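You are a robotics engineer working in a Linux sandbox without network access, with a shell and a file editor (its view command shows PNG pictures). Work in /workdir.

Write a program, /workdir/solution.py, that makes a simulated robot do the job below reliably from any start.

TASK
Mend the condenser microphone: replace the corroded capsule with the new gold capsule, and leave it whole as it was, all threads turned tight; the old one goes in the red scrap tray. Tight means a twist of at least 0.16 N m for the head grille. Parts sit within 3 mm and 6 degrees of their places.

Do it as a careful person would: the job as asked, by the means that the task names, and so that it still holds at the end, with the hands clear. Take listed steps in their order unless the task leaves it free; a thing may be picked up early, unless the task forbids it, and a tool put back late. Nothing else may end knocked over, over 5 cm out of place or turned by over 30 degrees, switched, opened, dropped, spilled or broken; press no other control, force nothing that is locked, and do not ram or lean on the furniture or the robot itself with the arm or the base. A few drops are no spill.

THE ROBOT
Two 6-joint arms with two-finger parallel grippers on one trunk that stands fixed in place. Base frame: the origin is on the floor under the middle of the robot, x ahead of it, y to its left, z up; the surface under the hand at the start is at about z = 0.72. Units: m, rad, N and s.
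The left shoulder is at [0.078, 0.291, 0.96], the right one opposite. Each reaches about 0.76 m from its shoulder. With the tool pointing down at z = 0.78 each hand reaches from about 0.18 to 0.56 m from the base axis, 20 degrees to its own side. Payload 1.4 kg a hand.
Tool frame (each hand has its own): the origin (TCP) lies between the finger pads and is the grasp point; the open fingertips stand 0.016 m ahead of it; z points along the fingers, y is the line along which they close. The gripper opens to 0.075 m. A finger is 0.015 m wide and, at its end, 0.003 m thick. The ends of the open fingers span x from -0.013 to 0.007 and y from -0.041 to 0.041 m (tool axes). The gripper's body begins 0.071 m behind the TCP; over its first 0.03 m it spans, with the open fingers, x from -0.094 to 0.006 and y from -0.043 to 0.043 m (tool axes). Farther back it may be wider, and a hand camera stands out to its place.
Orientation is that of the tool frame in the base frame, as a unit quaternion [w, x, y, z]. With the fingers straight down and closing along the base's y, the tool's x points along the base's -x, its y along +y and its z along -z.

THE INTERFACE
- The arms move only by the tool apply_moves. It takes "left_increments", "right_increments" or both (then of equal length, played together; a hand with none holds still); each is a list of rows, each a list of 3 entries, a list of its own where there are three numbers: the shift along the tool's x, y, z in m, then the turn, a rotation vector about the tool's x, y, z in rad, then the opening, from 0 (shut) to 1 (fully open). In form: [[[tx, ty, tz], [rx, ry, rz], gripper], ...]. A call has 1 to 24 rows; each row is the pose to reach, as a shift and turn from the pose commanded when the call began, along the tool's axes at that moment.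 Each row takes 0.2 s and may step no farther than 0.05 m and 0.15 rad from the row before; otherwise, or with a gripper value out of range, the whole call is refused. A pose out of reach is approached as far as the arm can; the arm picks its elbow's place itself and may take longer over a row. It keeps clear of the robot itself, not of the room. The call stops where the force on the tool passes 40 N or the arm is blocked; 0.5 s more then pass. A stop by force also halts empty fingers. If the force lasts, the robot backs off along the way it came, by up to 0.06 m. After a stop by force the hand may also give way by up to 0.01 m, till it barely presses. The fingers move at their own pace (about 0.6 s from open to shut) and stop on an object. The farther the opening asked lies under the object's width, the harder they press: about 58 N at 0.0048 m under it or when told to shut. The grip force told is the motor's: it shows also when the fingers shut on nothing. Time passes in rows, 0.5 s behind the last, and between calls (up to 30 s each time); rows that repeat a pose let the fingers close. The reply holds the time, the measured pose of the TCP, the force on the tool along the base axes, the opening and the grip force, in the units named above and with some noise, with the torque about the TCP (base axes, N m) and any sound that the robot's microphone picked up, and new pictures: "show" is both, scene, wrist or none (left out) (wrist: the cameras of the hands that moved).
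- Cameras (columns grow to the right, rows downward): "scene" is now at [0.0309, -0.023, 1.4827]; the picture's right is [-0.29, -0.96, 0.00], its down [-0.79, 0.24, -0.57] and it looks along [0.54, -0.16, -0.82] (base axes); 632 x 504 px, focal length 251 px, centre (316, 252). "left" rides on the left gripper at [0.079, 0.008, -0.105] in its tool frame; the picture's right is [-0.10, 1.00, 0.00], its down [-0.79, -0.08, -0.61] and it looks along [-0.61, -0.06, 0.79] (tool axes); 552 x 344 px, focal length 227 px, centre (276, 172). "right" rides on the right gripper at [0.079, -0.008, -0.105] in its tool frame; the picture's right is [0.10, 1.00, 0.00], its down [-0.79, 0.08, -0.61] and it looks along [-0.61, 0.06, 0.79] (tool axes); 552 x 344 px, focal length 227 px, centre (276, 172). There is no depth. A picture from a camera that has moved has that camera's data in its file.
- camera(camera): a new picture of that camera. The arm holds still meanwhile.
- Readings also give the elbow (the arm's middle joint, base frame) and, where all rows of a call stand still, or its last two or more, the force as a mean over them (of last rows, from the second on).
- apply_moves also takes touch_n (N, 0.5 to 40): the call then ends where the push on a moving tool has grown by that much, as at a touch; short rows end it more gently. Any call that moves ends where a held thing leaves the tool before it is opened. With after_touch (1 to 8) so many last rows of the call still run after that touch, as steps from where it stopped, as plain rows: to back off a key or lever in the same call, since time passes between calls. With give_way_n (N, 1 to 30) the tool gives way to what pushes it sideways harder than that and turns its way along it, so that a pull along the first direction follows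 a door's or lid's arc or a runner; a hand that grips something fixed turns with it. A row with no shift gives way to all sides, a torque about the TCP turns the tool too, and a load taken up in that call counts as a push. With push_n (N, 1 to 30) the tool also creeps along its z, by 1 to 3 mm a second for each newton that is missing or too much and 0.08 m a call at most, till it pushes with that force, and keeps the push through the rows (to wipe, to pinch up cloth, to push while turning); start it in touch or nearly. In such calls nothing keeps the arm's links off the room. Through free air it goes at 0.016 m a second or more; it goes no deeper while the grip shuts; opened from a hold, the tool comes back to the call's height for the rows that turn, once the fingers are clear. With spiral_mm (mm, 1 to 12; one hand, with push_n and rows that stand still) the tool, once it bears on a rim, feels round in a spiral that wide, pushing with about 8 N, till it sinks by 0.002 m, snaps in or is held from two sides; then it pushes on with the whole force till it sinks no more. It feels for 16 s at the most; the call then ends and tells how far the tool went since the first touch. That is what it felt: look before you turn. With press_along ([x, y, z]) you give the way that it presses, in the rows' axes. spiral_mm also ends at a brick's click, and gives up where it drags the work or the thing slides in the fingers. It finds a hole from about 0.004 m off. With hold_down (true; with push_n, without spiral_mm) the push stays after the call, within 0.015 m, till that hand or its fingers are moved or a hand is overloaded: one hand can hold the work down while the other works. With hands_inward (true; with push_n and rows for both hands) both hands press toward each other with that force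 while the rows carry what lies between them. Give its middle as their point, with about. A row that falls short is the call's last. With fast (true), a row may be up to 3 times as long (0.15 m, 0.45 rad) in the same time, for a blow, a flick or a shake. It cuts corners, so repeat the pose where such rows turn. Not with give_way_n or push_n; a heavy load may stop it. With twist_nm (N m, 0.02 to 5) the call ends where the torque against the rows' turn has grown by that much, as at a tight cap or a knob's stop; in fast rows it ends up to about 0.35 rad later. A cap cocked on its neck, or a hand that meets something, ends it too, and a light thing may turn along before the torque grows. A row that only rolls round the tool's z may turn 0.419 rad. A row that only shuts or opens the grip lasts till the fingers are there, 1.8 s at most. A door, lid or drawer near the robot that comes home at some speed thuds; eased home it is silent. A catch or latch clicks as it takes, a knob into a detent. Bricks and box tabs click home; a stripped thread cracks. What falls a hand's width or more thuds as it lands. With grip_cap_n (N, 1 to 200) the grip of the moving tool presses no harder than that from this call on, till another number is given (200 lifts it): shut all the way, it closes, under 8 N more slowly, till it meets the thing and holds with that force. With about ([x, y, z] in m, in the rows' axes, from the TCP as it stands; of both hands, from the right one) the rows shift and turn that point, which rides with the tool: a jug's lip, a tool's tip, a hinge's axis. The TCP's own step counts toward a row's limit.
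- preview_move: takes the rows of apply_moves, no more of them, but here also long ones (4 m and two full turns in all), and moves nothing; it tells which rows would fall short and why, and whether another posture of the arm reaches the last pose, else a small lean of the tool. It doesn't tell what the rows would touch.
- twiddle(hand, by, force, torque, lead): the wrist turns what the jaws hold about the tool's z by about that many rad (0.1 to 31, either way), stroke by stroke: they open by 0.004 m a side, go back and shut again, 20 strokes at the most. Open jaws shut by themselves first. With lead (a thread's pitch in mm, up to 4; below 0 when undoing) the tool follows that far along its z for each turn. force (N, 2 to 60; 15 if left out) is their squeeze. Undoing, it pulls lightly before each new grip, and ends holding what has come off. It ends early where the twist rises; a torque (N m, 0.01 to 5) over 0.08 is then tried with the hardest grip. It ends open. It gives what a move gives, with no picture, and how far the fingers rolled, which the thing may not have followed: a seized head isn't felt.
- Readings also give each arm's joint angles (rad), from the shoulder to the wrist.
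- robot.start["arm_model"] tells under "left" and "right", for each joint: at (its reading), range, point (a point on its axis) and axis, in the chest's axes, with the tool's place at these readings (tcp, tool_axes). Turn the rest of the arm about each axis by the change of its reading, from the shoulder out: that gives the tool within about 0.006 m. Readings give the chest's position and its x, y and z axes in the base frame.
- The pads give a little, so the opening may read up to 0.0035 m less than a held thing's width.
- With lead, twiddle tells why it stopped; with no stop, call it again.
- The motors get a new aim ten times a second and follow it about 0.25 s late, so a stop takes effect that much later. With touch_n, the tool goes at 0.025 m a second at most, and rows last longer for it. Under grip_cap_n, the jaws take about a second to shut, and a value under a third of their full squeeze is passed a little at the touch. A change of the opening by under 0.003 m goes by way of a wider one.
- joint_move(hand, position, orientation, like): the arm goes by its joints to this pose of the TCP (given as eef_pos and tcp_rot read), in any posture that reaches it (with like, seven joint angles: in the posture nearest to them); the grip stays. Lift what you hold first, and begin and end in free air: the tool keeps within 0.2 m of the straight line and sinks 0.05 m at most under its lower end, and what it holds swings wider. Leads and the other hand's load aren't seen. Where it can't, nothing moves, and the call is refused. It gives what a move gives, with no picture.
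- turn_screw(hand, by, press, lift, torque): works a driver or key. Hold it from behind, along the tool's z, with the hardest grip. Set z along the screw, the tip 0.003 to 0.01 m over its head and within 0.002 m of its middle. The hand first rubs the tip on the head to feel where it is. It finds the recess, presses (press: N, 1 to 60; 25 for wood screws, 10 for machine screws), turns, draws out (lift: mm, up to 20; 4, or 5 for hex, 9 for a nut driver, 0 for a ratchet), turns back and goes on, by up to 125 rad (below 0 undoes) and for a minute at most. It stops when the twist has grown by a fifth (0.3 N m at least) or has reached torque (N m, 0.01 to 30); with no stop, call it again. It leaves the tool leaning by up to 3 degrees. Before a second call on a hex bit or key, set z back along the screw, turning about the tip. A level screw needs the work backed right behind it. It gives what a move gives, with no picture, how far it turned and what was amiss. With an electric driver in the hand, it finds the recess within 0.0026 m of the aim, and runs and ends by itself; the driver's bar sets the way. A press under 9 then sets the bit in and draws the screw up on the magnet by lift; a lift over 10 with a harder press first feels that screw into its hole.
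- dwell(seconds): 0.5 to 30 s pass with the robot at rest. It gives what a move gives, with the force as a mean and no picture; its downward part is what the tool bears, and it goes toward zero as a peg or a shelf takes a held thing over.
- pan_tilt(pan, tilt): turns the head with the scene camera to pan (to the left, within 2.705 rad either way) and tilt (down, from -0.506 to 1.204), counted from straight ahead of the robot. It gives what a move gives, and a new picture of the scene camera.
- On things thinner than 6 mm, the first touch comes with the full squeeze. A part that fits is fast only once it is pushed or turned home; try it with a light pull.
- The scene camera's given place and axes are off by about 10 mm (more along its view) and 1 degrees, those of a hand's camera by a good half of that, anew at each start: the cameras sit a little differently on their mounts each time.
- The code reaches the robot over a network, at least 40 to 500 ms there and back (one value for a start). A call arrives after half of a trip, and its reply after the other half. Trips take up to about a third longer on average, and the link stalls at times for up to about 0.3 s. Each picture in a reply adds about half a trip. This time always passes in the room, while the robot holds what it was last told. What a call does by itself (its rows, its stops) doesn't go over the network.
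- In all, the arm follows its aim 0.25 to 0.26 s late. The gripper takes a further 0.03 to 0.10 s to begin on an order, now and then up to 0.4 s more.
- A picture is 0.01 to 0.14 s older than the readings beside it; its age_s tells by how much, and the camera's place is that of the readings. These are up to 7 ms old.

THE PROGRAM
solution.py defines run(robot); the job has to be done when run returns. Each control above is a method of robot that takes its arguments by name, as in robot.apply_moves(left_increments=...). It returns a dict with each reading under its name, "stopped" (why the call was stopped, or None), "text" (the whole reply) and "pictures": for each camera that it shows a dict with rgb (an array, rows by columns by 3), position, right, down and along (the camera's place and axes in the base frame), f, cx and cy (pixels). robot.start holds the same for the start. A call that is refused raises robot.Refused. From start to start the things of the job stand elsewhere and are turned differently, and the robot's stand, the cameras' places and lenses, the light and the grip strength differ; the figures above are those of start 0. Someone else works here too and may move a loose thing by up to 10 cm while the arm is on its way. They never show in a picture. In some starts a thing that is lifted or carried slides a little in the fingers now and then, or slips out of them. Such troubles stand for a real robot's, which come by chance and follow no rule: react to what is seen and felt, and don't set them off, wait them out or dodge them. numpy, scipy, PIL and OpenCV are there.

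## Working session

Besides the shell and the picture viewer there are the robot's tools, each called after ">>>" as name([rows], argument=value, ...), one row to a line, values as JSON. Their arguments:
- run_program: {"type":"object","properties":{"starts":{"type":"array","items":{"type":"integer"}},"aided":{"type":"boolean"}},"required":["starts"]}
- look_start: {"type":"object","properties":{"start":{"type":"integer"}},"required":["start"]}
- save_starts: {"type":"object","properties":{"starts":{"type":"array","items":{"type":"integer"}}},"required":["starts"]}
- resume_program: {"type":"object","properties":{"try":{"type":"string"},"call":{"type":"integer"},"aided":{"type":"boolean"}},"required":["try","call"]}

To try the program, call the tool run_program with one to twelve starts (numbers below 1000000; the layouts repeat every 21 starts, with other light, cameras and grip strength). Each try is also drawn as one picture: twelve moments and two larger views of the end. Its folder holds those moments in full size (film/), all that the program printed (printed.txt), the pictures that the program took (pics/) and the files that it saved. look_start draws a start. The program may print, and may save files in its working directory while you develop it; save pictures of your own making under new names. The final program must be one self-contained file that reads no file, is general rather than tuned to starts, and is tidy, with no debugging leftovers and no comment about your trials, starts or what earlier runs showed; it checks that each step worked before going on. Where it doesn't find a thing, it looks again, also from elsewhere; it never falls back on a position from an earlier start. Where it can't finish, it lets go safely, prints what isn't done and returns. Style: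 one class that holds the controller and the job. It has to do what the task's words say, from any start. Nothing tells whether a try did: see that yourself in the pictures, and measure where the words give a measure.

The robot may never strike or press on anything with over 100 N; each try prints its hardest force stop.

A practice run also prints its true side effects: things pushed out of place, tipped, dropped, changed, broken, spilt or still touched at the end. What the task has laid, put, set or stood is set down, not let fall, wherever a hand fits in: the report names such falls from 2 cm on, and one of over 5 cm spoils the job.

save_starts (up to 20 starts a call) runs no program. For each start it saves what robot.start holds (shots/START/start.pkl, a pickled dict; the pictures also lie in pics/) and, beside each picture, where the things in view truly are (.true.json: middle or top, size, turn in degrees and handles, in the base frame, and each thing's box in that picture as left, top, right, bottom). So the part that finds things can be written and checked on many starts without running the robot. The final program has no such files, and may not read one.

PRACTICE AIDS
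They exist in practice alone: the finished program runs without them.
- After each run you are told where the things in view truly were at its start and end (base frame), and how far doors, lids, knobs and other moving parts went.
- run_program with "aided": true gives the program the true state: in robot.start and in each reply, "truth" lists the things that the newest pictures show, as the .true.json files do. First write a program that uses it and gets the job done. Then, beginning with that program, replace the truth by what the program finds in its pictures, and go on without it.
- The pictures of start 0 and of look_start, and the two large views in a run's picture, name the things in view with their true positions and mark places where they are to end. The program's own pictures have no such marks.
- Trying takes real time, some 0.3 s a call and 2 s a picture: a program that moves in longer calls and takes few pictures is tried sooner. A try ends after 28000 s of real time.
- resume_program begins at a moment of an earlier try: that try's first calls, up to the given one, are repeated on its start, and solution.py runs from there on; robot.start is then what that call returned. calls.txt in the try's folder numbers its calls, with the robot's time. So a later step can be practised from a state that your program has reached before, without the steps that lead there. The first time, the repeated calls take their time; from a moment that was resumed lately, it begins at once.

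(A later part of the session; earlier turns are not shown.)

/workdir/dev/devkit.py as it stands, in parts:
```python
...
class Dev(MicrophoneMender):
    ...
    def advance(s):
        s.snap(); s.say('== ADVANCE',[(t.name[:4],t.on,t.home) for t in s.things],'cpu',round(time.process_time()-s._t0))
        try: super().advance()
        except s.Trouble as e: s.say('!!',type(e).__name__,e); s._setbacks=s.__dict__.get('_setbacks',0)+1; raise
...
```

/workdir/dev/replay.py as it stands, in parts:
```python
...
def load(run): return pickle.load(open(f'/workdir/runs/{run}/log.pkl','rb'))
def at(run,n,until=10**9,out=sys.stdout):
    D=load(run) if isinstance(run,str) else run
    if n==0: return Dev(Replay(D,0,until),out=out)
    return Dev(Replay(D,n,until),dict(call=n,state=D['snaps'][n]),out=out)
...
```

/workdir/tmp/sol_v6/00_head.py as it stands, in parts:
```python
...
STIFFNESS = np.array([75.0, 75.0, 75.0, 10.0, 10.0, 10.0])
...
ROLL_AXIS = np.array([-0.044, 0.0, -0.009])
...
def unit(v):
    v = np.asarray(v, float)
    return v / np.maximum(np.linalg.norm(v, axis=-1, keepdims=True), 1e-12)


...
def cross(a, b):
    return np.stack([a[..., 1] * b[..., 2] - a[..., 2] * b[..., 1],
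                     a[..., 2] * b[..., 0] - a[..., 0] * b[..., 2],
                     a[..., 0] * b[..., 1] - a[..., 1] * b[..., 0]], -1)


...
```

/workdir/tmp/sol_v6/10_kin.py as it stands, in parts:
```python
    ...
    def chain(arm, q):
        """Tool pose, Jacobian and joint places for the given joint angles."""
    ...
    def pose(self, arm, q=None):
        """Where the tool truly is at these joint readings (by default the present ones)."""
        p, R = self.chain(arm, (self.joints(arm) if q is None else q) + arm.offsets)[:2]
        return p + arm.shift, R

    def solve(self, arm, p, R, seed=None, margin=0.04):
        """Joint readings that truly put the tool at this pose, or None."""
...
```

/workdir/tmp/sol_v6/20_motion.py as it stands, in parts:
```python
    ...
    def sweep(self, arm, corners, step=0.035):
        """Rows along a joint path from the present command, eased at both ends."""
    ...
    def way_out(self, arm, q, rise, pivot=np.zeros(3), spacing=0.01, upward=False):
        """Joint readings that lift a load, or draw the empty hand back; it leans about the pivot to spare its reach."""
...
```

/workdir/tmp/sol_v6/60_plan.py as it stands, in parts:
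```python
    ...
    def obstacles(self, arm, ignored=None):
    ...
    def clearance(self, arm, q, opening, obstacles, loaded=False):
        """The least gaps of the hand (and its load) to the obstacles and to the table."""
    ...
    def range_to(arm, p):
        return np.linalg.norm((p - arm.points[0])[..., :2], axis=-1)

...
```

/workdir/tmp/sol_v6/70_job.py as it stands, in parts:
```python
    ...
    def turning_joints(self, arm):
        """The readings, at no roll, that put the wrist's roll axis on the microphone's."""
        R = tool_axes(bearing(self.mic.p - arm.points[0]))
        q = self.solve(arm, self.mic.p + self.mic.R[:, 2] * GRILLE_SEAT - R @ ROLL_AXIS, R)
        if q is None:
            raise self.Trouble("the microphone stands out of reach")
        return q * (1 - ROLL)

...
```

```bash
cd /workdir; cat dev/devkit.py dev/job.py dev/mk.sh dev/res.py dev/replay.py tmp/ed.py tmp/sh.sh tmp/v1.py; ls runs | tail -15
```

```text
import pickle, time, traceback
np.set_printoptions(precision=4,suppress=True,linewidth=220)
TN={'microphone':('microphone body',0.0565),'grille':('head grille',0.0),'corroded capsule':('corroded capsule',-0.0075),'gold capsule':('gold capsule',-0.0075)}
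class Dev(MicrophoneMender):
    def __init__(s,robot,resume=None,out=None):
        resume=resume or globals().get('RESUME')
        s._base=resume['call'] if resume else 0; s._log=[['start',{},robot.start]]; s._out=out or open('dev.txt','w'); s._snaps={}; s._depth=0; s._t0=time.process_time()
        s._resumed=bool(resume)
        if resume:
            s.__dict__.update(pickle.loads(resume['state'])); s.robot=robot; s.state=robot.start; [a.__dict__.setdefault('jolted',False) for a in s.arms.values()]
        else: super().__init__(robot)
    def n(s): return s._base+len(s._log)-1
    def snap(s): s._snaps.setdefault(s.n(),pickle.dumps({k:v for k,v in s.__dict__.items() if k not in ('robot','state') and not k.startswith('_')}))
    def say(s,*a): print(f'[{s.n()} t={s.state["time"]:.0f}]'+' '*s._depth,*a,file=s._out); s._out.flush()
    def call(s,name,**k):
        if s.state['time']>globals().get('CAP',1000) or s.__dict__.get('_setbacks',0)>globals().get('MAXSET',4): raise RuntimeError('dev cap')
        r=super().call(name,**k)
        s._log.append([name,k,r])
        x=[l for l in r['text'].split('\n') if not l.startswith(('left_','right_','chest','head pan','time')) and l.strip() and 'picture' not in l.lower() and 'joints allow' not in l]
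        if x: s.say('>',name,' | '.join(x)[:300])
        return r
    def rep(s,arm,tag=''):
        h=arm.side; r=s.state; p,R=s.pose(arm)
        s.say(tag,'p',p,'z',R[:,2].round(3),'dq',((arm.command-s.joints(arm))*1000).round().astype(int),'roll',round(s.joints(arm)[5],3),'F',r[h+'_contact_force'],'w',r[h+'_width'])
    def truth(s,name,fresh=False):
        for _,_,r in reversed(s._log):
            for t in r.get('truth',[]) or []:
                if t['name']==name and 'centre' in t: return t
            if fresh and r.get('pictures'): return None
    def vs(s,name,p,R):
        tn,h=TN[name]; t=s.truth(tn,True)
        if not t: return 'notruth'
        return f"T{t['centre']} y{t['yaw']} t{t['tilt']} d{((p+R[:,2]*h-t['centre'])*1000).round(1)} yaw{np.degrees(bearing(R[:,0])):.0f} tilt{np.degrees(np.arccos(np.clip(R[2,2],-1,1))):.1f}"
    def save(s):
        s.snap(); pickle.dump(dict(base=s._base,log=s._log,snaps=s._snaps),open('log.pkl','wb'))
    def survey(s):
        if s._resumed: return
        super().survey(); s.say('SURVEY',s.level,'mic',s.vs('microphone',s.mic.p,s.mic.R),'gold',s.gold.p,'tray',s.tray.p,'cpu',round(time.process_time()-s._t0))
    def advance(s):
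        s.snap(); s.say('== ADVANCE',[(t.name[:4],t.on,t.home) for t in s.things],'cpu',round(time.process_time()-s._t0))
        try: super().advance()
        except s.Trouble as e: s.say('!!',type(e).__name__,e); s._setbacks=s.__dict__.get('_setbacks',0)+1; raise
    def fit(s,*a,**k):
        f=super().fit(*a,**k); s.__dict__.setdefault('_fits',[]).append(f.support); return f
    def sup(s): 
        x=np.round(s.__dict__.get('_fits',[]),2); s._fits=[]; return f'sup {x.max():.2f}' if len(x) else 'sup -'
    def track(s,thing,view):
        s.sup(); b=thing.p; r=super().track(thing,view); s.say('track',thing.name,r,s.sup(),'moved',((thing.p-b)*1000).round(1),s.vs(thing.name,thing.p,thing.R)); return r
    def track_rider(s,thing,view,*a):
        s.sup(); r=super().track_rider(thing,view,*a); s.say('rider',thing.name,r,s.sup(),'rel',((thing.p-s.mic.p)@s.mic.R*1000).round(1),s.vs(thing.name,thing.p,thing.R)); return r
    def gauge_hold(s,arm,view):
        s.sup(); super().gauge_hold(arm,view); l=view.load[0]; s.say('hold',arm.load.name,s.sup(),(arm.hold.p*1000).round(1),'up',arm.hold.R[:,2].round(3),s.vs(arm.load.name,l.p,l.R))
    def search(s,thing,views,near=None,**k):
        r=super().search(thing,views,near,**k); s.say('search',thing.name,len(views),r and (round(r.score,2),r.p,s.vs(thing.name,r.p,r.R))); return r
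    def read_badge(s,view):
        r=super().read_badge(view); r is not None and s.say('badge yaw',round(np.degrees(wrap(r+np.pi/2)),1)); return r
    def plan(s,arm,thing,goals,pose=None):
        t=time.process_time(); r=super().plan(arm,thing,goals,pose)
        if pose is None and goals.__name__!='there': s.say('plan',arm.side,thing.name,goals.__name__,r and (round(r.cost,2),r.hold.p,r.hold.R[:,2].round(2)),f'{time.process_time()-t:.1f}s')
        return r
def _trace(name,after):
    f=getattr(MicrophoneMender,name,None)
    if f is None: return
    def g(s,*a,**k):
        d=[x.side if hasattr(x,'side') else x.name if hasattr(x,'name') else round(x,4) if isinstance(x,float) else x if isinstance(x,(int,str)) else '' for x in a]
        if not after and name!='take_over': s.say(name,*d)
        s._depth+=1
        try: r=f(s,*a,**k)
        finally: s._depth-=1
        arm=a[0] if a and hasattr(a[0],'side') else None
        if after and arm:
            x=''
            if name in('feel_round','trim','lower','wiggle','press','line_up') and arm.load and s.mic.p is not None and np.linalg.norm(s.off_axis(arm)[:2])<0.02: x=f'foot {(s.off_axis(arm)*1000).round(1)}'
            if name=='trim': x+=f' miss {(s.entry_miss(arm,a[1])*1000).round(2)}'
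            if name=='settle': x=f'miss {((s.pose(arm,a[1])[0]-s.pose(arm)[0])*1000).round(1)}'
            s.rep(arm,f"{name} {' '.join(map(str,d[1:]))} {x} {'' if r is None or isinstance(r,dict) else r}")
        elif after: s.say(name,*d,'->',r)
        return r
    setattr(Dev,name,g)
for _n in 'draw_near pick set_down scrap plug_in put_on unscrew screw_down straddle find take_over land enter stand_clear plan_halfway approach_mic retreat find_tray'.split(): _trace(_n,False)
for _n in 'go come_down lift settle grasp lower press wiggle trim screw swing comes_free tighten let_go search_tray lies_in_tray'.split(): _trace(_n,True)
def run(robot):
    s=Dev(robot)
    try: experiment(s)
    except Exception:
        s.say(traceback.format_exc()); print('EXC',traceback.format_exc()[-600:])
    finally: s.say('END cpu',round(time.process_time()-s._t0)); s.save()
MAXSET=6; CAP=1200
def experiment(s):
    s.mend()
#!/bin/bash
cd /workdir; cat sol/*.py dev/devkit.py "$@" > solution.py; python -c "import ast;ast.parse(open('solution.py').read())"
# usage: res.py RUN CALL  -> tmp/resume.py
import sys,pickle
run,n=sys.argv[1],int(sys.argv[2])
D=pickle.load(open(f'{run}/log.pkl','rb')); print(sorted(D['snaps']))
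open('tmp/resume.py','w').write(f"\nRESUME=dict(call={n},state={D['snaps'][n]!r})\n")
import glob,sys,pickle,os,numpy as np
sys.path.insert(0,'/workdir/dev')
import viz
src=''.join(open(f).read() for f in sorted(glob.glob('/workdir/sol/*.py')))+open('/workdir/dev/devkit.py').read()
open('/workdir/tmp/built.py','w').write(src)
exec(compile(src,'/workdir/tmp/built.py','exec'))
class Done(Exception): pass
class Replay:
    class Refused(Exception): pass
    def __init__(s,D,n,until): s.D=D; s.i=n-D['base']; s.start=D['log'][s.i][2]; s.until=until
    def __getattr__(s,name):
        def f(**k):
            s.i+=1
            if s.i>=len(s.D['log']) or s.i+s.D['base']>s.until: raise Done()
            e=s.D['log'][s.i]
            if e[0]!=name or e[1].get('show')!=k.get('show'): print('REPLAY DIVERGES at',s.i+s.D['base']); raise Done()
            return e[2]
        return f
def load(run): return pickle.load(open(f'/workdir/runs/{run}/log.pkl','rb'))
def at(run,n,until=10**9,out=sys.stdout):
    D=load(run) if isinstance(run,str) else run
    if n==0: return Dev(Replay(D,0,until),out=out)
    return Dev(Replay(D,n,until),dict(call=n,state=D['snaps'][n]),out=out)
def upto(run,n,quiet=True):
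    """state just as call n returned (and all computing after it done)"""
    D=load(run) if isinstance(run,str) else run
    k=max([c for c in D['snaps'] if c<n] or [0]); s=at(D,k,n,open(os.devnull,'w') if quiet else sys.stdout)
    try: s.mend()
    except Done: pass
    s._out=sys.stdout; s._depth=0
    return s
def view_at(s,D,n):
    r=D['log'][n-D['base']][2]; cam=[c for c in r['pictures'] if c!='scene'][0]
    v=s.develop(s.view_of(cam,r)); v.truth={t['name']:t for t in r.get('truth',[]) or [] if 'centre' in t}; return v
def up(view,sc,gamma=0.8):
    im=np.clip(255*(view.rgb[...,::-1]/255.)**gamma,0,255).astype(np.uint8)
    return cv2.resize(im,None,fx=sc,fy=sc,interpolation=cv2.INTER_CUBIC)
def cut(im,uv,half,sc,label=''):
    u,v=(np.array(uv)*sc).astype(int); h=int(half*sc)
    im=cv2.copyMakeBorder(im,h,h,h,h,cv2.BORDER_CONSTANT); u=np.clip(u,0,im.shape[1]-2*h); v=np.clip(v,0,im.shape[0]-2*h)
    c=np.ascontiguousarray(im[v:v+2*h,u:u+2*h][::-1,::-1]); cv2.putText(c,str(label),(3,14),0,0.5,(0,255,0),1); return c
def Rz(a): return turn([0,0,a])
def draw(m,v,things,sc=4,gamma=0.7):
    im=up(v,sc,gamma=gamma)
    for t in things:
        e=m.outline(v,t,[o for o in things if o is not t])
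        if not len(e.points): continue
        px=m.project(v,t.p+e.points@t.R.T); off,cl=m.find_edges(v,e,px,2)
        ok=(cl>0.5)&(np.abs(off)<1.2)
        viz.dots(im,px[ok],sc,(0,255,0),1); viz.dots(im,px[~ok],sc,(255,0,255),1)
    return im
CAP=1e9; MAXSET=1e9
import re
def sub(f,a,b,count=1):
    p='/workdir/sol/'+f; s=open(p).read()
    assert a in s,(f,a)
    assert count!=1 or s.count(a)==1,(f,a,s.count(a))
    open(p,'w').write(s.replace(a,b))
def method(f,name,new):
    """replace a whole method (new may hold several methods or be empty)"""
    p='/workdir/sol/'+f; s=open(p).read()
    m=re.search(r'(    @staticmethod\n)?    def '+name+r'\(.*?(?=\n    def |\n    @staticmethod|\n    # ------|\Z)',s,re.S)
    assert m,(f,name)
    new=new.strip('\n')
    s=s[:m.start()]+(new+'\n' if new else '')+s[m.end()+(0 if new else 1):]
    open(p,'w').write(s)
#!/bin/bash
# sh.sh RUN FROM TO [exclude]
awk -v a=$2 -v b=$3 '{n=substr($1,2)+0} n>=a && n<=b' /workdir/runs/$1/dev.txt | grep -vE "${4:-badge}" | sed 's/  */ /g' | cut -c1-${W:-215}
import sys,pickle,numpy as np,cv2
run=sys.argv[1]; D=pickle.load(open(f'{run}/log.pkl','rb')); ims=[]
box=[int(x) for x in sys.argv[2].split(',')]
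for n in map(int,sys.argv[3:]):
    r=D['log'][n-D['base']][2]
    for k,p in r['pictures'].items():
        if k=='scene': continue
        im=np.asarray(p['rgb'])[box[1]:box[3],box[0]:box[2]]
        im=cv2.resize(im,None,fx=box[4],fy=box[4],interpolation=cv2.INTER_CUBIC); im=np.clip(im*1.4,0,255).astype(np.uint8); cv2.putText(im,str(n),(5,20),0,0.7,(255,255,0),2); ims.append(im)
    print(n,[(t['name'],t['centre'],t['tilt'],t['yaw']) for t in r.get('truth',[]) if 'centre' in t and any(w in t['name'] for w in('gold','grille','body','corro'))])
cv2.imwrite('tmp/a.png',np.hstack(ims)[...,::-1])
030_start87
030_start89
030_start99
031_start103
031_start105
031_start106
031_start107
031_start108
031_start109
031_start110
031_start111
031_start112
031_start116
031_start119
031_start120
```

```bash
cd /workdir; ls runs/031_start120 runs/031_start120/pics | head -80; grep -E "ADVANCE|!!|plan " runs/031_start120/dev.txt
```

```text
runs/031_start120:
calls.txt
dev.txt
film
film.png
log.pkl
pics
printed.txt
solution.py

runs/031_start120/pics:
000_left.json
000_left.png
000_right.json
000_right.png
000_scene.json
000_scene.png
002_left.json
002_left.png
004_left.json
004_left.png
005_left.json
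005_left.png
007_left.json
007_left.png
008_left.json
008_left.png
010_left.json
010_left.png
011_left.json
011_left.png
013_left.json
013_left.png
014_left.json
014_left.png
016_left.json
016_left.png
017_left.json
017_left.png
019_left.json
019_left.png
020_left.json
020_left.png
024_left.json
024_left.png
026_left.json
026_left.png
030_left.json
030_left.png
033_left.json
033_left.png
042_left.json
042_left.png
045_left.json
045_left.png
047_left.json
047_left.png
093_left.json
093_left.png
097_left.json
097_left.png
103_left.json
103_left.png
105_left.json
105_left.png
108_left.json
108_left.png
111_left.json
111_left.png
115_left.json
115_left.png
119_left.json
119_left.png
124_left.json
124_left.png
127_right.json
127_right.png
128_right.json
128_right.png
129_right.json
[14 t=47] == ADVANCE [('micr', 'table', False), ('gril', 'thread', False), ('corr', 'mic', False), ('gold', 'table', False)] cpu 15
[69 t=207] == ADVANCE [('micr', 'table', False), ('gril', 'hand', False), ('corr', 'mic', False), ('gold', 'table', False)] cpu 19
[77 t=226] == ADVANCE [('micr', 'table', False), ('gril', 'table', False), ('corr', 'mic', False), ('gold', 'table', False)] cpu 20
[77 t=226] plan left corroded capsule in_tray None 2.1s
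[77 t=226] plan right corroded capsule in_tray (np.float64(3.99), array([-0.002,  0.   ,  0.004]), array([-0.59,  0.56, -0.58])) 0.9s
[95 t=275] == ADVANCE [('micr', 'table', False), ('gril', 'table', False), ('corr', 'table', False), ('gold', 'table', False)] cpu 26
[95 t=275] plan left corroded capsule in_tray None 1.0s
[95 t=275] plan right corroded capsule in_tray (np.float64(0.66), array([-0.002,  0.   ,  0.004]), array([ 0.1,  0. , -1. ])) 0.4s
[129 t=379] == ADVANCE [('micr', 'table', False), ('gril', 'table', False), ('corr', 'tray', True), ('gold', 'table', False)] cpu 38
[129 t=379] plan left gold capsule in_socket (np.float64(3.39), array([-0.002,  0.   ,  0.004]), array([-0.59, -0.2 , -0.78])) 0.7s
[129 t=379] plan right gold capsule in_socket (np.float64(5.77), array([-0.002,  0.   ,  0.011]), array([-0.4 ,  0.56, -0.72])) 0.5s
[132 t=391] !! Setback the gold capsule is not where it was
[134 t=397] == ADVANCE [('micr', 'table', False), ('gril', 'table', False), ('corr', 'tray', True), ('gold', 'lost', False)] cpu 40
[140 t=411] plan left gold capsule in_socket None 0.4s
[140 t=411] plan right gold capsule in_socket None 0.2s
[140 t=411] !! Trouble no way to bring the gold capsule to its place
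```

View /workdir/runs/031_start120/film.png

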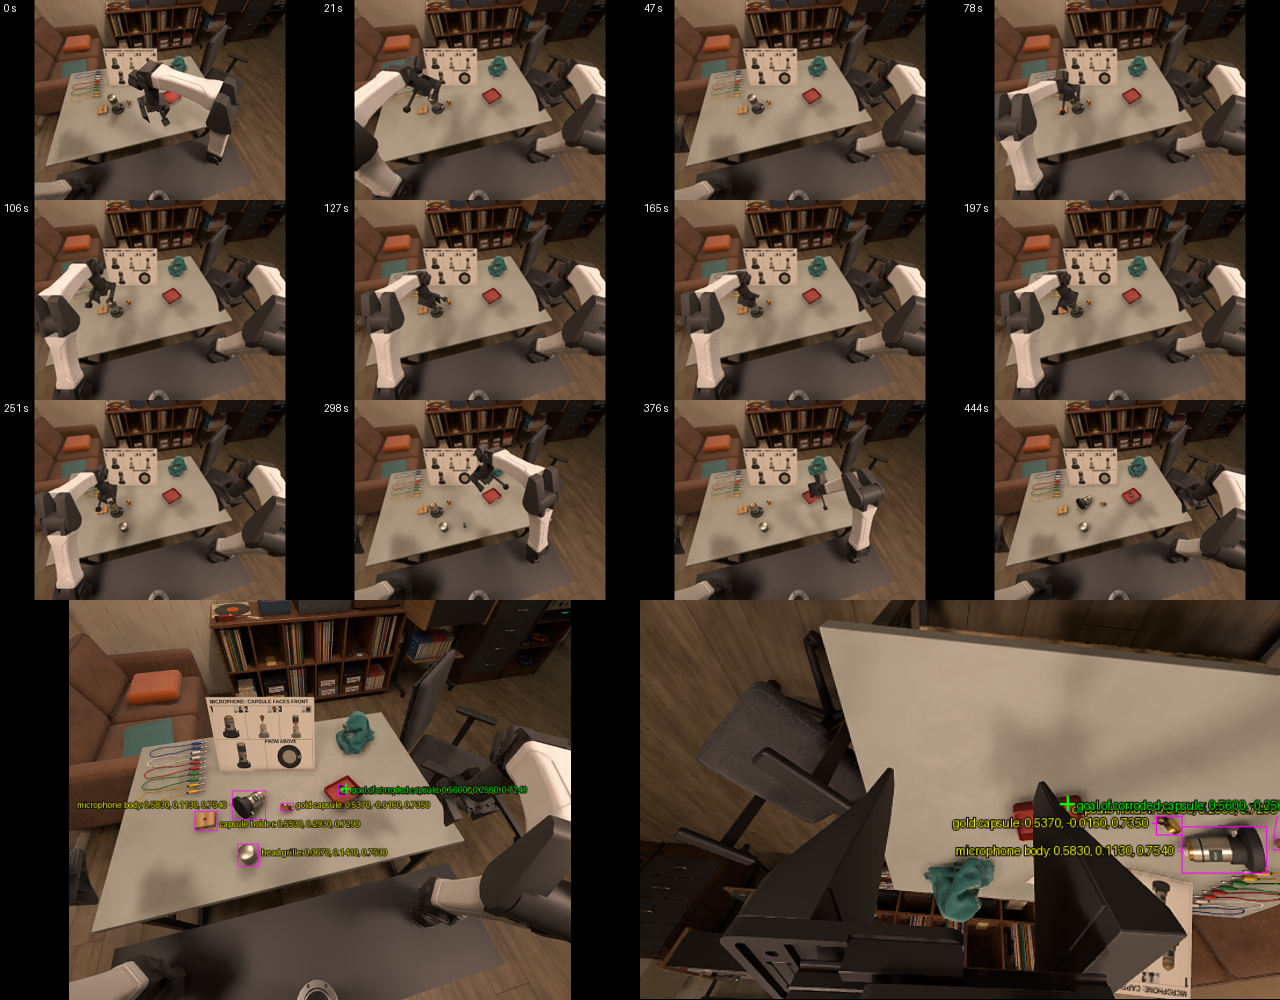

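```bash
cd /workdir; tmp/sh.sh 031_start120 124 145; python - <<'E'
import pickle,numpy as np
D=pickle.load(open('runs/031_start120/log.pkl','rb'))
for n in range(120,142):
    name,k,r=D['log'][n]
    print(n,name,[ (kk,len(v)) for kk,v in k.items() if 'incr' in kk], round(r['time'],1), r['left_eef_pos'], r['left_contact_force'], r.get('heard'), [(t['name'],t['centre'],t['tilt']) for t in r.get('truth',[]) or [] if 'centre' in t and any(w in t['name'] for w in('gold','body'))] if r.get('pictures') else '')
E
```

```text
[124 t=371] lower 0.0143 p [ 0.5735 -0.256 0.7441] z [ 0.632 0.048 -0.774] dq [ -4 28 -4 -6 -10 4] roll 0.101 F [-3.1, -0.1, 2.4] w 0.0325
[126 t=373] let_go lost 0.0525 p [ 0.574 -0.2547 0.7455] z [ 0.633 0.049 -0.773] dq [-2 -3 -5 -2 -1 1] roll 0.101 F [-0.3, 0.1, -0.2] w 0.0526
[127 t=376] lift 0.075 p [ 0.526 -0.2588 0.8028] z [ 0.634 0.05 -0.772] dq [ 2 -5 -12 8 2 5] roll 0.1 F [0.2, -0.8, -0.7] w 0.0526
[129 t=379] lies_in_tray -> True
[129 t=379] == ADVANCE [('micr', 'table', False), ('gril', 'table', False), ('corr', 'tray', True), ('gold', 'table', False)] cpu 38
[129 t=379] plan left gold capsule in_socket (np.float64(3.39), array([-0.002, 0. , 0.004]), array([-0.59, -0.2 , -0.78])) 0.7s
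[129 t=379] plan right gold capsule in_socket (np.float64(5.77), array([-0.002, 0. , 0.011]), array([-0.4 , 0.56, -0.72])) 0.5s
[130 t=384] go p [ 0.2509 -0.452 0.9743] z [ 0.189 -0.011 -0.982] dq [ -5 -13 -24 26 -16 -10] roll -0.606 F [1.4, 0.9, -2.7] w 0.0745
[130 t=384] pick left gold capsule 
[131 t=390] go 0.054 p [0.5497 0.0968 0.8115] z [ 0.641 -0.168 -0.749] dq [-7 25 2 21 -4 11] roll 0.422 F [-2.1, 1.2, 1.8] w 0.0536
[132 t=391] track gold capsule False sup 0.14 moved [0. 0. 0.] T[0.537, -0.016, 0.735] y-107.0 t72 d[ 44.6 109.4 3.3] yaw90 tilt0.2
[132 t=391] search gold capsule 1 (np.float64(0.63), array([ 0.5569, -0.0115, 0.7291]), 'T[0.537, -0.016, 0.735] y-107.0 t72 d[18.3 -2.3 -8.4] yaw77 tilt69.8')
[132 t=391] !! Setback the gold capsule is not where it was
[132 t=391] retreat
[133 t=394] lift 0.06 False p [0.5116 0.1054 0.8555] z [ 0.636 -0.175 -0.751] dq [ 0 -10 1 -4 8 0] roll 0.432 F [0.9, -0.2, -0.3] w 0.0536
[134 t=397] lift 0.0561 True p [0.512 0.1049 0.9115] z [ 0.639 -0.178 -0.748] dq [ 0 -5 -9 7 1 2] roll 0.43 F [-0.1, 1.0, -0.4] w 0.0536
[134 t=397] == ADVANCE [('micr', 'table', False), ('gril', 'table', False), ('corr', 'tray', True), ('gold', 'lost', False)] cpu 40
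[134 t=397] find gold capsule
[135 t=400] go 0.075 p [0.2784 0.2175 0.9735] z [ 0.18 -0.022 -0.983] dq [ -9 -11 14 15 -20 -18] roll 0.176 F [2.5, -2.0, 0.9] w 0.0745
[137 t=405] go 0.075 p [0.3592 0.0282 0.9761] z [ 0.252 0.132 -0.959] dq [ 4 23 -23 21 21 9] roll 1.34 F [-4.3, 4.4, -1.9] w 0.0745
[139 t=410] go 0.075 p [0.4193 0.4205 0.9653] z [ 0.189 -0.258 -0.947] dq [ -6 -26 5 -10 -20 -22] roll -1.213 F [5.3, 1.6, 1.3] w 0.0745
[140 t=411] search gold capsule 3 (np.float64(0.76), array([ 0.5558, -0.0069, 0.7284]), 'T[0.537, -0.016, 0.735] y-107.0 t72 d[16.9 2.3 -9.3] yaw75 tilt69.4')
[140 t=411] search gold capsule 3 (np.float64(0.76), array([ 0.5558, -0.0069, 0.7284]), 'T[0.537, -0.016, 0.735] y-107.0 t72 d[16.9 2.3 -9.3] yaw75 tilt69.4')
[140 t=411] plan left gold capsule in_socket None 0.4s
[140 t=411] plan right gold capsule in_socket None 0.2s
[140 t=411] plan_halfway gold capsule 
[140 t=411] !! Trouble no way to bring the gold capsule to its place
[140 t=411] stand_clear
[140 t=411] retreat
[141 t=442] go 0.075 p [0.2542 0.4482 0.9821] z [ 0.203 -0.024 -0.979] dq [ -4 -21 17 -17 21 17] roll -0.642 F [3.2, 1.1, 1.8] w 0.0745
[142 t=444] go 0.075 p [ 0.2519 -0.4533 0.9792] z [ 0.201 -0.018 -0.979] dq [ -2 -7 -8 18 -12 -10] roll -0.607 F [0.1, 0.4, -0.7] w 0.0745
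[142 t=444] END cpu 68
120 apply_moves [('right_increments', 22)] 362.7 [0.2407, 0.4458, 0.9813] [0.4, 0.8, -0.1] None 
121 apply_moves [('right_increments', 1)] 363.6 [0.2406, 0.4454, 0.9814] [0.6, 0.2, -0.3] None [('microphone body', [0.512, 0.19, 0.777], 0), ('gold capsule', [0.567, 0.092, 0.744], 0)]
122 apply_moves [('right_increments', 9)] 367.1 [0.2406, 0.4454, 0.9814] [1.4, 0.5, -0.1] None 
123 apply_moves [('right_increments', 1)] 368.1 [0.2406, 0.4454, 0.9814] [0.3, 0.1, -0.4] None [('microphone body', [0.512, 0.19, 0.777], 0), ('gold capsule', [0.567, 0.092, 0.744], 0)]
124 apply_moves [('right_increments', 7)] 370.7 [0.2405, 0.4453, 0.9814] [0.9, 1.0, 0.2] None 
125 apply_moves [('right_increments', 2)] 371.9 [0.2405, 0.4453, 0.9814] [0.4, 1.1, 0.8] None 
126 apply_moves [('right_increments', 2)] 373.3 [0.2405, 0.4453, 0.9814] [2.0, 0.3, -0.9] None 
127 apply_moves [('right_increments', 11)] 376.4 [0.2404, 0.4452, 0.9814] [0.3, 0.3, 0.0] None 
128 apply_moves [('right_increments', 2)] 377.8 [0.2404, 0.4452, 0.9814] [0.5, -0.4, 0.1] None 
129 apply_moves [('right_increments', 1)] 378.8 [0.2404, 0.4452, 0.9814] [1.1, 0.9, -0.3] None [('microphone body', [0.512, 0.19, 0.777], 0), ('gold capsule', [0.567, 0.092, 0.744], 0)]
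130 apply_moves [('right_increments', 17)] 384.4 [0.2403, 0.4451, 0.9815] [0.3, 0.1, 0.3] None 
131 apply_moves [('left_increments', 22)] 389.6 [0.5389, 0.1, 0.8083] [-2.1, 1.2, 1.8] None 
132 apply_moves [('left_increments', 1)] 390.6 [0.5389, 0.1, 0.8082] [-1.7, 1.1, 1.9] None [('microphone body', [0.583, 0.113, 0.754], 103), ('gold capsule', [0.537, -0.016, 0.735], 72)]
133 apply_moves [('left_increments', 10)] 394.3 [0.5007, 0.1089, 0.8522] [0.9, -0.2, -0.3] None 
134 apply_moves [('left_increments', 9)] 396.9 [0.5006, 0.1085, 0.9081] [-0.1, 1.0, -0.4] None 
135 apply_moves [('left_increments', 13)] 400.4 [0.2644, 0.2216, 0.9761] [2.5, -2.0, 0.9] None 
136 apply_moves [('left_increments', 1)] 401.4 [0.2643, 0.2217, 0.9761] [2.0, -1.2, 1.2] None [('microphone body', [0.583, 0.113, 0.754], 103), ('gold capsule', [0.537, -0.016, 0.735], 72)]
137 apply_moves [('left_increments', 11)] 404.6 [0.348, 0.0374, 0.9791] [-4.3, 4.4, -1.9] None 
138 apply_moves [('left_increments', 1)] 405.6 [0.348, 0.0374, 0.9793] [-3.7, 4.9, -2.7] None [('microphone body', [0.583, 0.113, 0.754], 103), ('gold capsule', [0.537, -0.016, 0.735], 72)]
139 apply_moves [('left_increments', 18)] 410.3 [0.4056, 0.4145, 0.9684] [5.3, 1.6, 1.3] None 
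140 apply_moves [('left_increments', 1)] 411.3 [0.4054, 0.4144, 0.9685] [4.3, 1.9, 1.3] None [('microphone body', [0.583, 0.113, 0.754], 103), ('gold capsule', [0.537, -0.016, 0.735], 72)]
141 apply_moves [('left_increments', 12)] 442.1 [0.2427, 0.4384, 0.9846] [3.2, 1.1, 1.8] None 
```

```bash
cd /workdir; cat > tmp/g1.py <<'E'
import sys; sys.path.insert(0,'/workdir/dev')
from replay import *
D=load('031_start120'); s=at(D,129,130,out=open('/dev/null','w'))
orig=Dev.travel
def tr(self,arm,corners,*a,**k):
    if arm.side=='left':
        ob=self.obstacles(arm); print('corners',np.array(corners).round(2)); 
        for q in self.sweep(arm,corners):
            q=q-arm.droop
            print(self.pose(arm,q)[0].round(3),np.round(self.clearance(arm,q,0.075,ob),3))
        print(self.mic.p,self.gold.p)
    return orig(self,arm,corners,*a,**k)
Dev.travel=tr
try: s.advance()
except Done: pass
E
python tmp/g1.py; sed -n '128,134p' runs/031_start120/calls.txt | cut -c1-300
```

```text
corners [[0.38 0.73 1.69 0.1  1.65 0.43]]
[0.261 0.45  0.977] [0.035 0.248]
[0.283 0.447 0.969] [0.035 0.24 ]
[0.306 0.443 0.962] [0.035 0.232]
[0.328 0.437 0.954] [0.035 0.224]
[0.351 0.428 0.945] [0.035 0.215]
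[0.372 0.417 0.937] [0.035 0.207]
[0.394 0.404 0.928] [0.035 0.197]
[0.414 0.389 0.918] [0.035 0.188]
[0.434 0.372 0.908] [0.035 0.179]
[0.453 0.354 0.898] [0.035 0.169]
[0.47  0.333 0.888] [0.035 0.159]
[0.485 0.31  0.878] [0.035 0.149]
[0.499 0.286 0.867] [0.035 0.138]
[0.512 0.261 0.856] [0.022 0.127]
[0.522 0.234 0.845] [0.002 0.115]
[0.53  0.206 0.834] [0.002 0.103]
[0.536 0.178 0.823] [0.002 0.09 ]
[0.54  0.148 0.811] [0.002 0.078]
[0.541 0.118 0.8  ] [0.002 0.066]
[0.541 0.103 0.795] [0.004 0.06 ]
[0.5264 0.1899 0.7159] [0.5816 0.0934 0.7458]
128 377.8 s apply_moves
129 378.8 s apply_moves
130 384.4 s apply_moves
131 389.6 s apply_moves
132 390.6 s apply_moves
133 394.3 s apply_moves
134 396.9 s apply_moves
```

```bash
cd /workdir; cat tmp/h9.py; grep -E "ADVANCE|!!|comes_free|draw_near" runs/031_start103/dev.txt | cut -c1-200; tmp/sh.sh 031_start116 55 100
```

```text
import sys,re; sys.path.insert(0,'/workdir/dev')
from replay import *
np.set_printoptions(precision=1,suppress=True,linewidth=200)
for f in sorted(glob.glob('runs/029*/dev.txt')+glob.glob('runs/030*/dev.txt')):
    run=f[5:-8]; L=open(f).read().split('\n'); D=None; n=lambda l:int(l[1:].split()[0]); prev=None; ph=''; o=[]
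    for l in L:
        if not l.startswith('['): continue
        if 'unscrew' in l: ph='U'
        if 'put_on' in l: ph='P'
        if 'comes_free' in l:
            if D is None: D=load(run); s=at(D,max(D['snaps']),out=open(os.devnull,'w'))
            P=[]
            for c in range(prev+1,n(l)+1):
                p,R=s.pose(s.left,s.joints(s.left,D['log'][c][2])); P.append((p+R@ROLL_AXIS)*1000)
            P=np.array(P); o.append(f"{ph}{l.split()[3][0]}{(P[1:,2]-P[0,2])}")
        if ' screw ' in l: prev=n(l)
    print(run,*o)
[14 t=45] == ADVANCE [('micr', 'table', False), ('gril', 'thread', False), ('corr', 'mic', False), ('gold', 'table', False)] cpu 16
[14 t=45]  draw_near left
[67 t=208]  comes_free   False p [0.4509 0.118  0.8388] z [-0.007  0.011 -1.   ] dq [ -1  -1  -2  -2  -3 -12] roll -0.031 F [-1.9, 0.8, 0.1] w 0.0491
[77 t=229]  comes_free   False p [0.4524 0.1171 0.84  ] z [ 0.001  0.011 -1.   ] dq [ -4  -2  -1  -1  -3 -13] roll -0.029 F [-2.5, 1.5, -0.3] w 0.0493
[89 t=260]  comes_free   False p [0.4534 0.1206 0.8398] z [ 0.004  0.026 -1.   ] dq [  0   2  -2  -4  -4 -11] roll -0.038 F [-2.6, 1.9, 0.7] w 0.0499
[100 t=286]  comes_free   False p [0.4531 0.1164 0.8354] z [ 0.002  0.015 -1.   ] dq [ -2  -1  -2  -1  -3 -11] roll -0.032 F [-3.5, 1.1, 0.6] w 0.0494
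[110 t=307]  comes_free   False p [0.4508 0.1186 0.8375] z [-0.01   0.017 -1.   ] dq [ 0 -1 -1 -3 -1 -7] roll -0.038 F [-2.6, 0.2, 0.7] w 0.0493
[120 t=328]  comes_free   False p [0.4538 0.1173 0.843 ] z [ 0.008  0.01  -1.   ] dq [  0   9  -1  -1  -1 -12] roll -0.035 F [-4.1, 1.6, -1.5] w 0.0494
[121 t=332] !! Trouble the grille does not come off
[55 t=174] screw 1.9 p [0.518 0.1013 0.8468] z [-0.003 0.006 -1. ] dq [ -1 4 3 -10 -1 41] roll 1.859 F [4.0, -1.0, 1.1] w 0.0491
[57 t=178] swing -1.9 p [0.5408 0.1826 0.847 ] z [-0.003 0.009 -1. ] dq [ -2 4 3 -11 -3 -49] roll -1.851 F [1.4, -0.7, 0.9] w 0.0751
[58 t=184] settle 0.0015 2 miss [-0.3 -0.1 -2.1] p [0.5448 0.1799 0.8414] z [ 0.003 -0. -1. ] dq [-1 2 -2 -3 -2 2] roll -1.901 F [-0.3, 0.3, -0.4] w 0.0751
[59 t=186] grasp grille p [0.5439 0.181 0.8415] z [-0.001 0.003 -1. ] dq [ 0 3 -3 -7 -3 3] roll -1.902 F [1.6, -0.4, 1.4] w 0.0494
[60 t=190] screw 0.0 p [0.4715 0.16 0.8413] z [-0.026 0.002 -1. ] dq [ -3 1 -6 -26 5 93] roll -0.093 F [0.7, -0.5, 4.6] w 0.0478
[65 t=196] lift 0.008 p [0.4687 0.1592 0.8466] z [-0.035 0.003 -0.999] dq [ -1 -7 -15 4 -2 2] roll -0.077 F [-1.0, 1.1, -0.8] w 0.0478
[66 t=198] comes_free False p [0.469 0.1591 0.8462] z [-0.033 0.003 -0.999] dq [ -3 5 6 -23 0 -13] roll -0.078 F [-1.3, 0.3, -1.8] w 0.0478
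[67 t=201] screw 1.9 p [0.5145 0.0978 0.8436] z [-0.015 -0.004 -1. ] dq [-3 5 2 1 0 41] roll 1.859 F [1.6, -0.1, 0.6] w 0.0478
[69 t=206] swing -1.9 p [0.536 0.1804 0.8429] z [-0.017 -0.001 -1. ] dq [ -3 5 1 -1 -1 -87] roll -1.813 F [1.4, -1.4, 0.2] w 0.0748
[70 t=211] settle 0.0015 2 miss [0.9 0.9 1.6] p [0.5436 0.1789 0.8377] z [-0.002 0.001 -1. ] dq [-3 -1 -7 2 -2 2] roll -1.9 F [3.0, -1.8, -0.4] w 0.0748
[71 t=214] grasp grille p [0.546 0.178 0.8377] z [ 0.006 -0.005 -1. ] dq [-2 -1 -6 11 2 2] roll -1.9 F [-2.5, 1.4, -0.3] w 0.0489
[72 t=218] screw 0.0 p [0.4747 0.1584 0.8375] z [-0.014 0.001 -1. ] dq [-4 -4 -5 -9 2 82] roll -0.082 F [-3.6, 2.0, 1.7] w 0.0483
[77 t=224] comes_free False p [0.4746 0.1576 0.8389] z [-0.012 0. -1. ] dq [ -3 3 -5 -1 -1 -11] roll -0.068 F [-0.2, 0.6, 0.5] w 0.0483
[78 t=227] screw 1.9 p [0.5195 0.0931 0.8395] z [ 0.001 -0.024 -1. ] dq [-4 3 -5 20 17 41] roll 1.859 F [0.4, -0.8, -0.2] w 0.0483
[80 t=232] swing -1.9 p [0.5416 0.1758 0.8377] z [ 0.002 -0.02 -1. ] dq [ -4 3 -6 19 13 -85] roll -1.815 F [0.3, -1.0, 0.2] w 0.0751
[81 t=234] grasp grille p [0.544 0.1741 0.8377] z [ 0. -0.02 -1. ] dq [ -4 3 -5 17 13 -10] roll -1.89 F [0.9, -0.1, -0.4] w 0.0497
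[82 t=238] screw 0.0 p [0.4804 0.1548 0.8382] z [ 0.014 -0.004 -1. ] dq [-4 3 -4 24 -6 43] roll -0.043 F [-0.2, 1.4, 3.3] w 0.0497
[86 t=243] lift 0.008 p [0.4791 0.1548 0.8429] z [ 0.012 -0.002 -1. ] dq [ -3 -7 -19 6 -2 1] roll -0.033 F [1.0, -0.5, -1.0] w 0.0497
[88 t=246] lift 0.008 p [0.4777 0.1554 0.8474] z [ 0.006 0. -1. ] dq [ -2 -7 -17 5 -1 2] roll -0.032 F [-2.0, 0.3, -1.6] w 0.0497
[88 t=246] comes_free True p [0.4777 0.1554 0.8474] z [ 0.006 0. -1. ] dq [ -2 -7 -17 5 -1 2] roll -0.032 F [-2.0, 0.3, -1.6] w 0.0497
[89 t=249] lift 0.058 p [0.4749 0.1568 0.8955] z [-0.003 0.002 -1. ] dq [ -1 -22 -7 -4 -1 3] roll -0.033 F [0.4, -0.1, -1.9] w 0.0497
[90 t=250] hold grille sup 0.83 [-39.5 0.1 -17.7] up [ 0.008 0.017 -1. ] T[0.513, 0.147, 0.913] y-72.0 t1 d[-0.5 -2.4 0.1] yaw0 tilt1.0
[90 t=250] track microphone True sup 0.83 moved [ 1.8 -3.7 0.3] T[0.52, 0.144, 0.777] y112.0 t0 d[ 0.3 -4.3 -3.2] yaw-0 tilt0.8
[90 t=250] rider corroded capsule True sup 0.55 rel [ -0. -0. 138.1] T[0.52, 0.144, 0.85] y112.0 t0 d[ 1.2 -3.9 -2.1] yaw109 tilt0.9
[90 t=250] == ADVANCE [('micr', 'table', False), ('gril', 'hand', False), ('corr', 'mic', False), ('gold', 'table', False)] cpu 18
[90 t=250] set_down left 
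[90 t=250] !! Setback the grille cannot be put down as it is held
[90 t=250] retreat
[91 t=254] lift 0.0208 False p [0.4729 0.1573 0.914 ] z [ 0.021 -0.005 -1. ] dq [-1 -7 -7 -5 -2 0] roll -0.033 F [2.7, -0.9, -0.5] w 0.0497
[91 t=254] == ADVANCE [('micr', 'table', False), ('gril', 'hand', False), ('corr', 'mic', False), ('gold', 'table', False)] cpu 20
[91 t=254] set_down left 
[91 t=254] !! Setback the grille cannot be put down as it is held
[91 t=254] retreat
[91 t=254] == ADVANCE [('micr', 'table', False), ('gril', 'hand', False), ('corr', 'mic', False), ('gold', 'table', False)] cpu 22
[91 t=254] set_down left 
[91 t=254] !! Setback the grille cannot be put down as it is held
[91 t=254] retreat
[91 t=254] == ADVANCE [('micr', 'table', False), ('gril', 'hand', False), ('corr', 'mic', False), ('gold', 'table', False)] cpu 23
[91 t=254] set_down left 
[91 t=254] !! Setback the grille cannot be put down as it is held
[91 t=254] retreat
[91 t=254] == ADVANCE [('micr', 'table', False), ('gril', 'hand', False), ('corr', 'mic', False), ('gold', 'table', False)] cpu 25
[91 t=254] set_down left 
[91 t=254] !! Setback the grille cannot be put down as it is held
[91 t=254] retreat
[91 t=254] == ADVANCE [('micr', 'table', False), ('gril', 'hand', False), ('corr', 'mic', False), ('gold', 'table', False)] cpu 26
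[91 t=254] set_down left 
[91 t=254] !! Setback the grille cannot be put down as it is held
[91 t=254] retreat
[91 t=254] == ADVANCE [('micr', 'table', False), ('gril', 'hand', False), ('corr', 'mic', False), ('gold', 'table', False)] cpu 28
[91 t=254] set_down left 
[91 t=254] !! Setback the grille cannot be put down as it is held
[91 t=254] stand_clear
[91 t=254] retreat
[91 t=254] set_down left 
[91 t=254] END cpu 30
```

```bash
cd /workdir; cat > tmp/g2.py <<'E'
import sys; sys.path.insert(0,'/workdir/dev')
from replay import *
for run in ('031_start103','031_start105','031_start109'):
    D=load(run); k=sorted(D['snaps'])[1]; s=at(D,k,out=open('/dev/null','w')); arm=s.left
    q=s.turning_joints(arm); print(run,'range',s.range_to(arm,s.mic.p),q)
    path=s.way_out(arm,q,0.025,upward=True); dq=path[-1]-q; print(' dq',dq)
    p,R,J,_=s.chain(arm,q+arm.offsets); J=J.copy(); J[:3]+=cross(J[3:].T,R@ROLL_AXIS).T
    w=np.linalg.solve(J.T,STIFFNESS*dq); out=unit((p-arm.points[0])*[1,1,0]); print(' F out,up',w[:3]@out,w[2],'M',w[3:])
    print(' Jout',out@J[:3],'Jz',J[2])
E
python tmp/g2.py
```

```text
031_start103 range 0.4768553668009834 [0.4457 0.9076 1.0504 1.1441 1.5692 0.    ]
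 dq [-0.     -0.0172 -0.0684  0.0856  0.     -0.    ]
 F out,up 45.28816439857369 16.219016288282923 M [ 4.885  10.2241  0.0004]
 Jout [-0.0003 -0.1145 -0.2745 -0.2313  0.0001 -0.    ] Jz [-0.     -0.4584 -0.2485  0.0001  0.      0.    ]
031_start105 range 0.3285425427976284 [ 0.5513  0.3533  1.977   0.8529  1.5434 -0.    ]
 dq [ 0.     -0.0444 -0.0502  0.0947  0.      0.    ]
 F out,up 8.083520756425335 16.923042672649043 M [ 1.4749  2.3978 -0.0003]
 Jout [ 0.0009 -0.1114 -0.3588 -0.2313 -0.0004  0.    ] Jz [-0.     -0.31   -0.2176  0.0001  0.     -0.    ]
031_start109 range 0.36878557818826135 [0.2992 0.4797 1.777  0.8675 1.5937 0.    ]
 dq [ 0.     -0.0384 -0.05    0.0884  0.      0.    ]
 F out,up 11.61002476689976 14.73079057954697 M [ 1.0533  3.4096 -0.0005]
 Jout [-0.0013 -0.1109 -0.3436 -0.2313  0.0006  0.    ] Jz [-0.     -0.3505 -0.2259  0.0001 -0.      0.    ]
```

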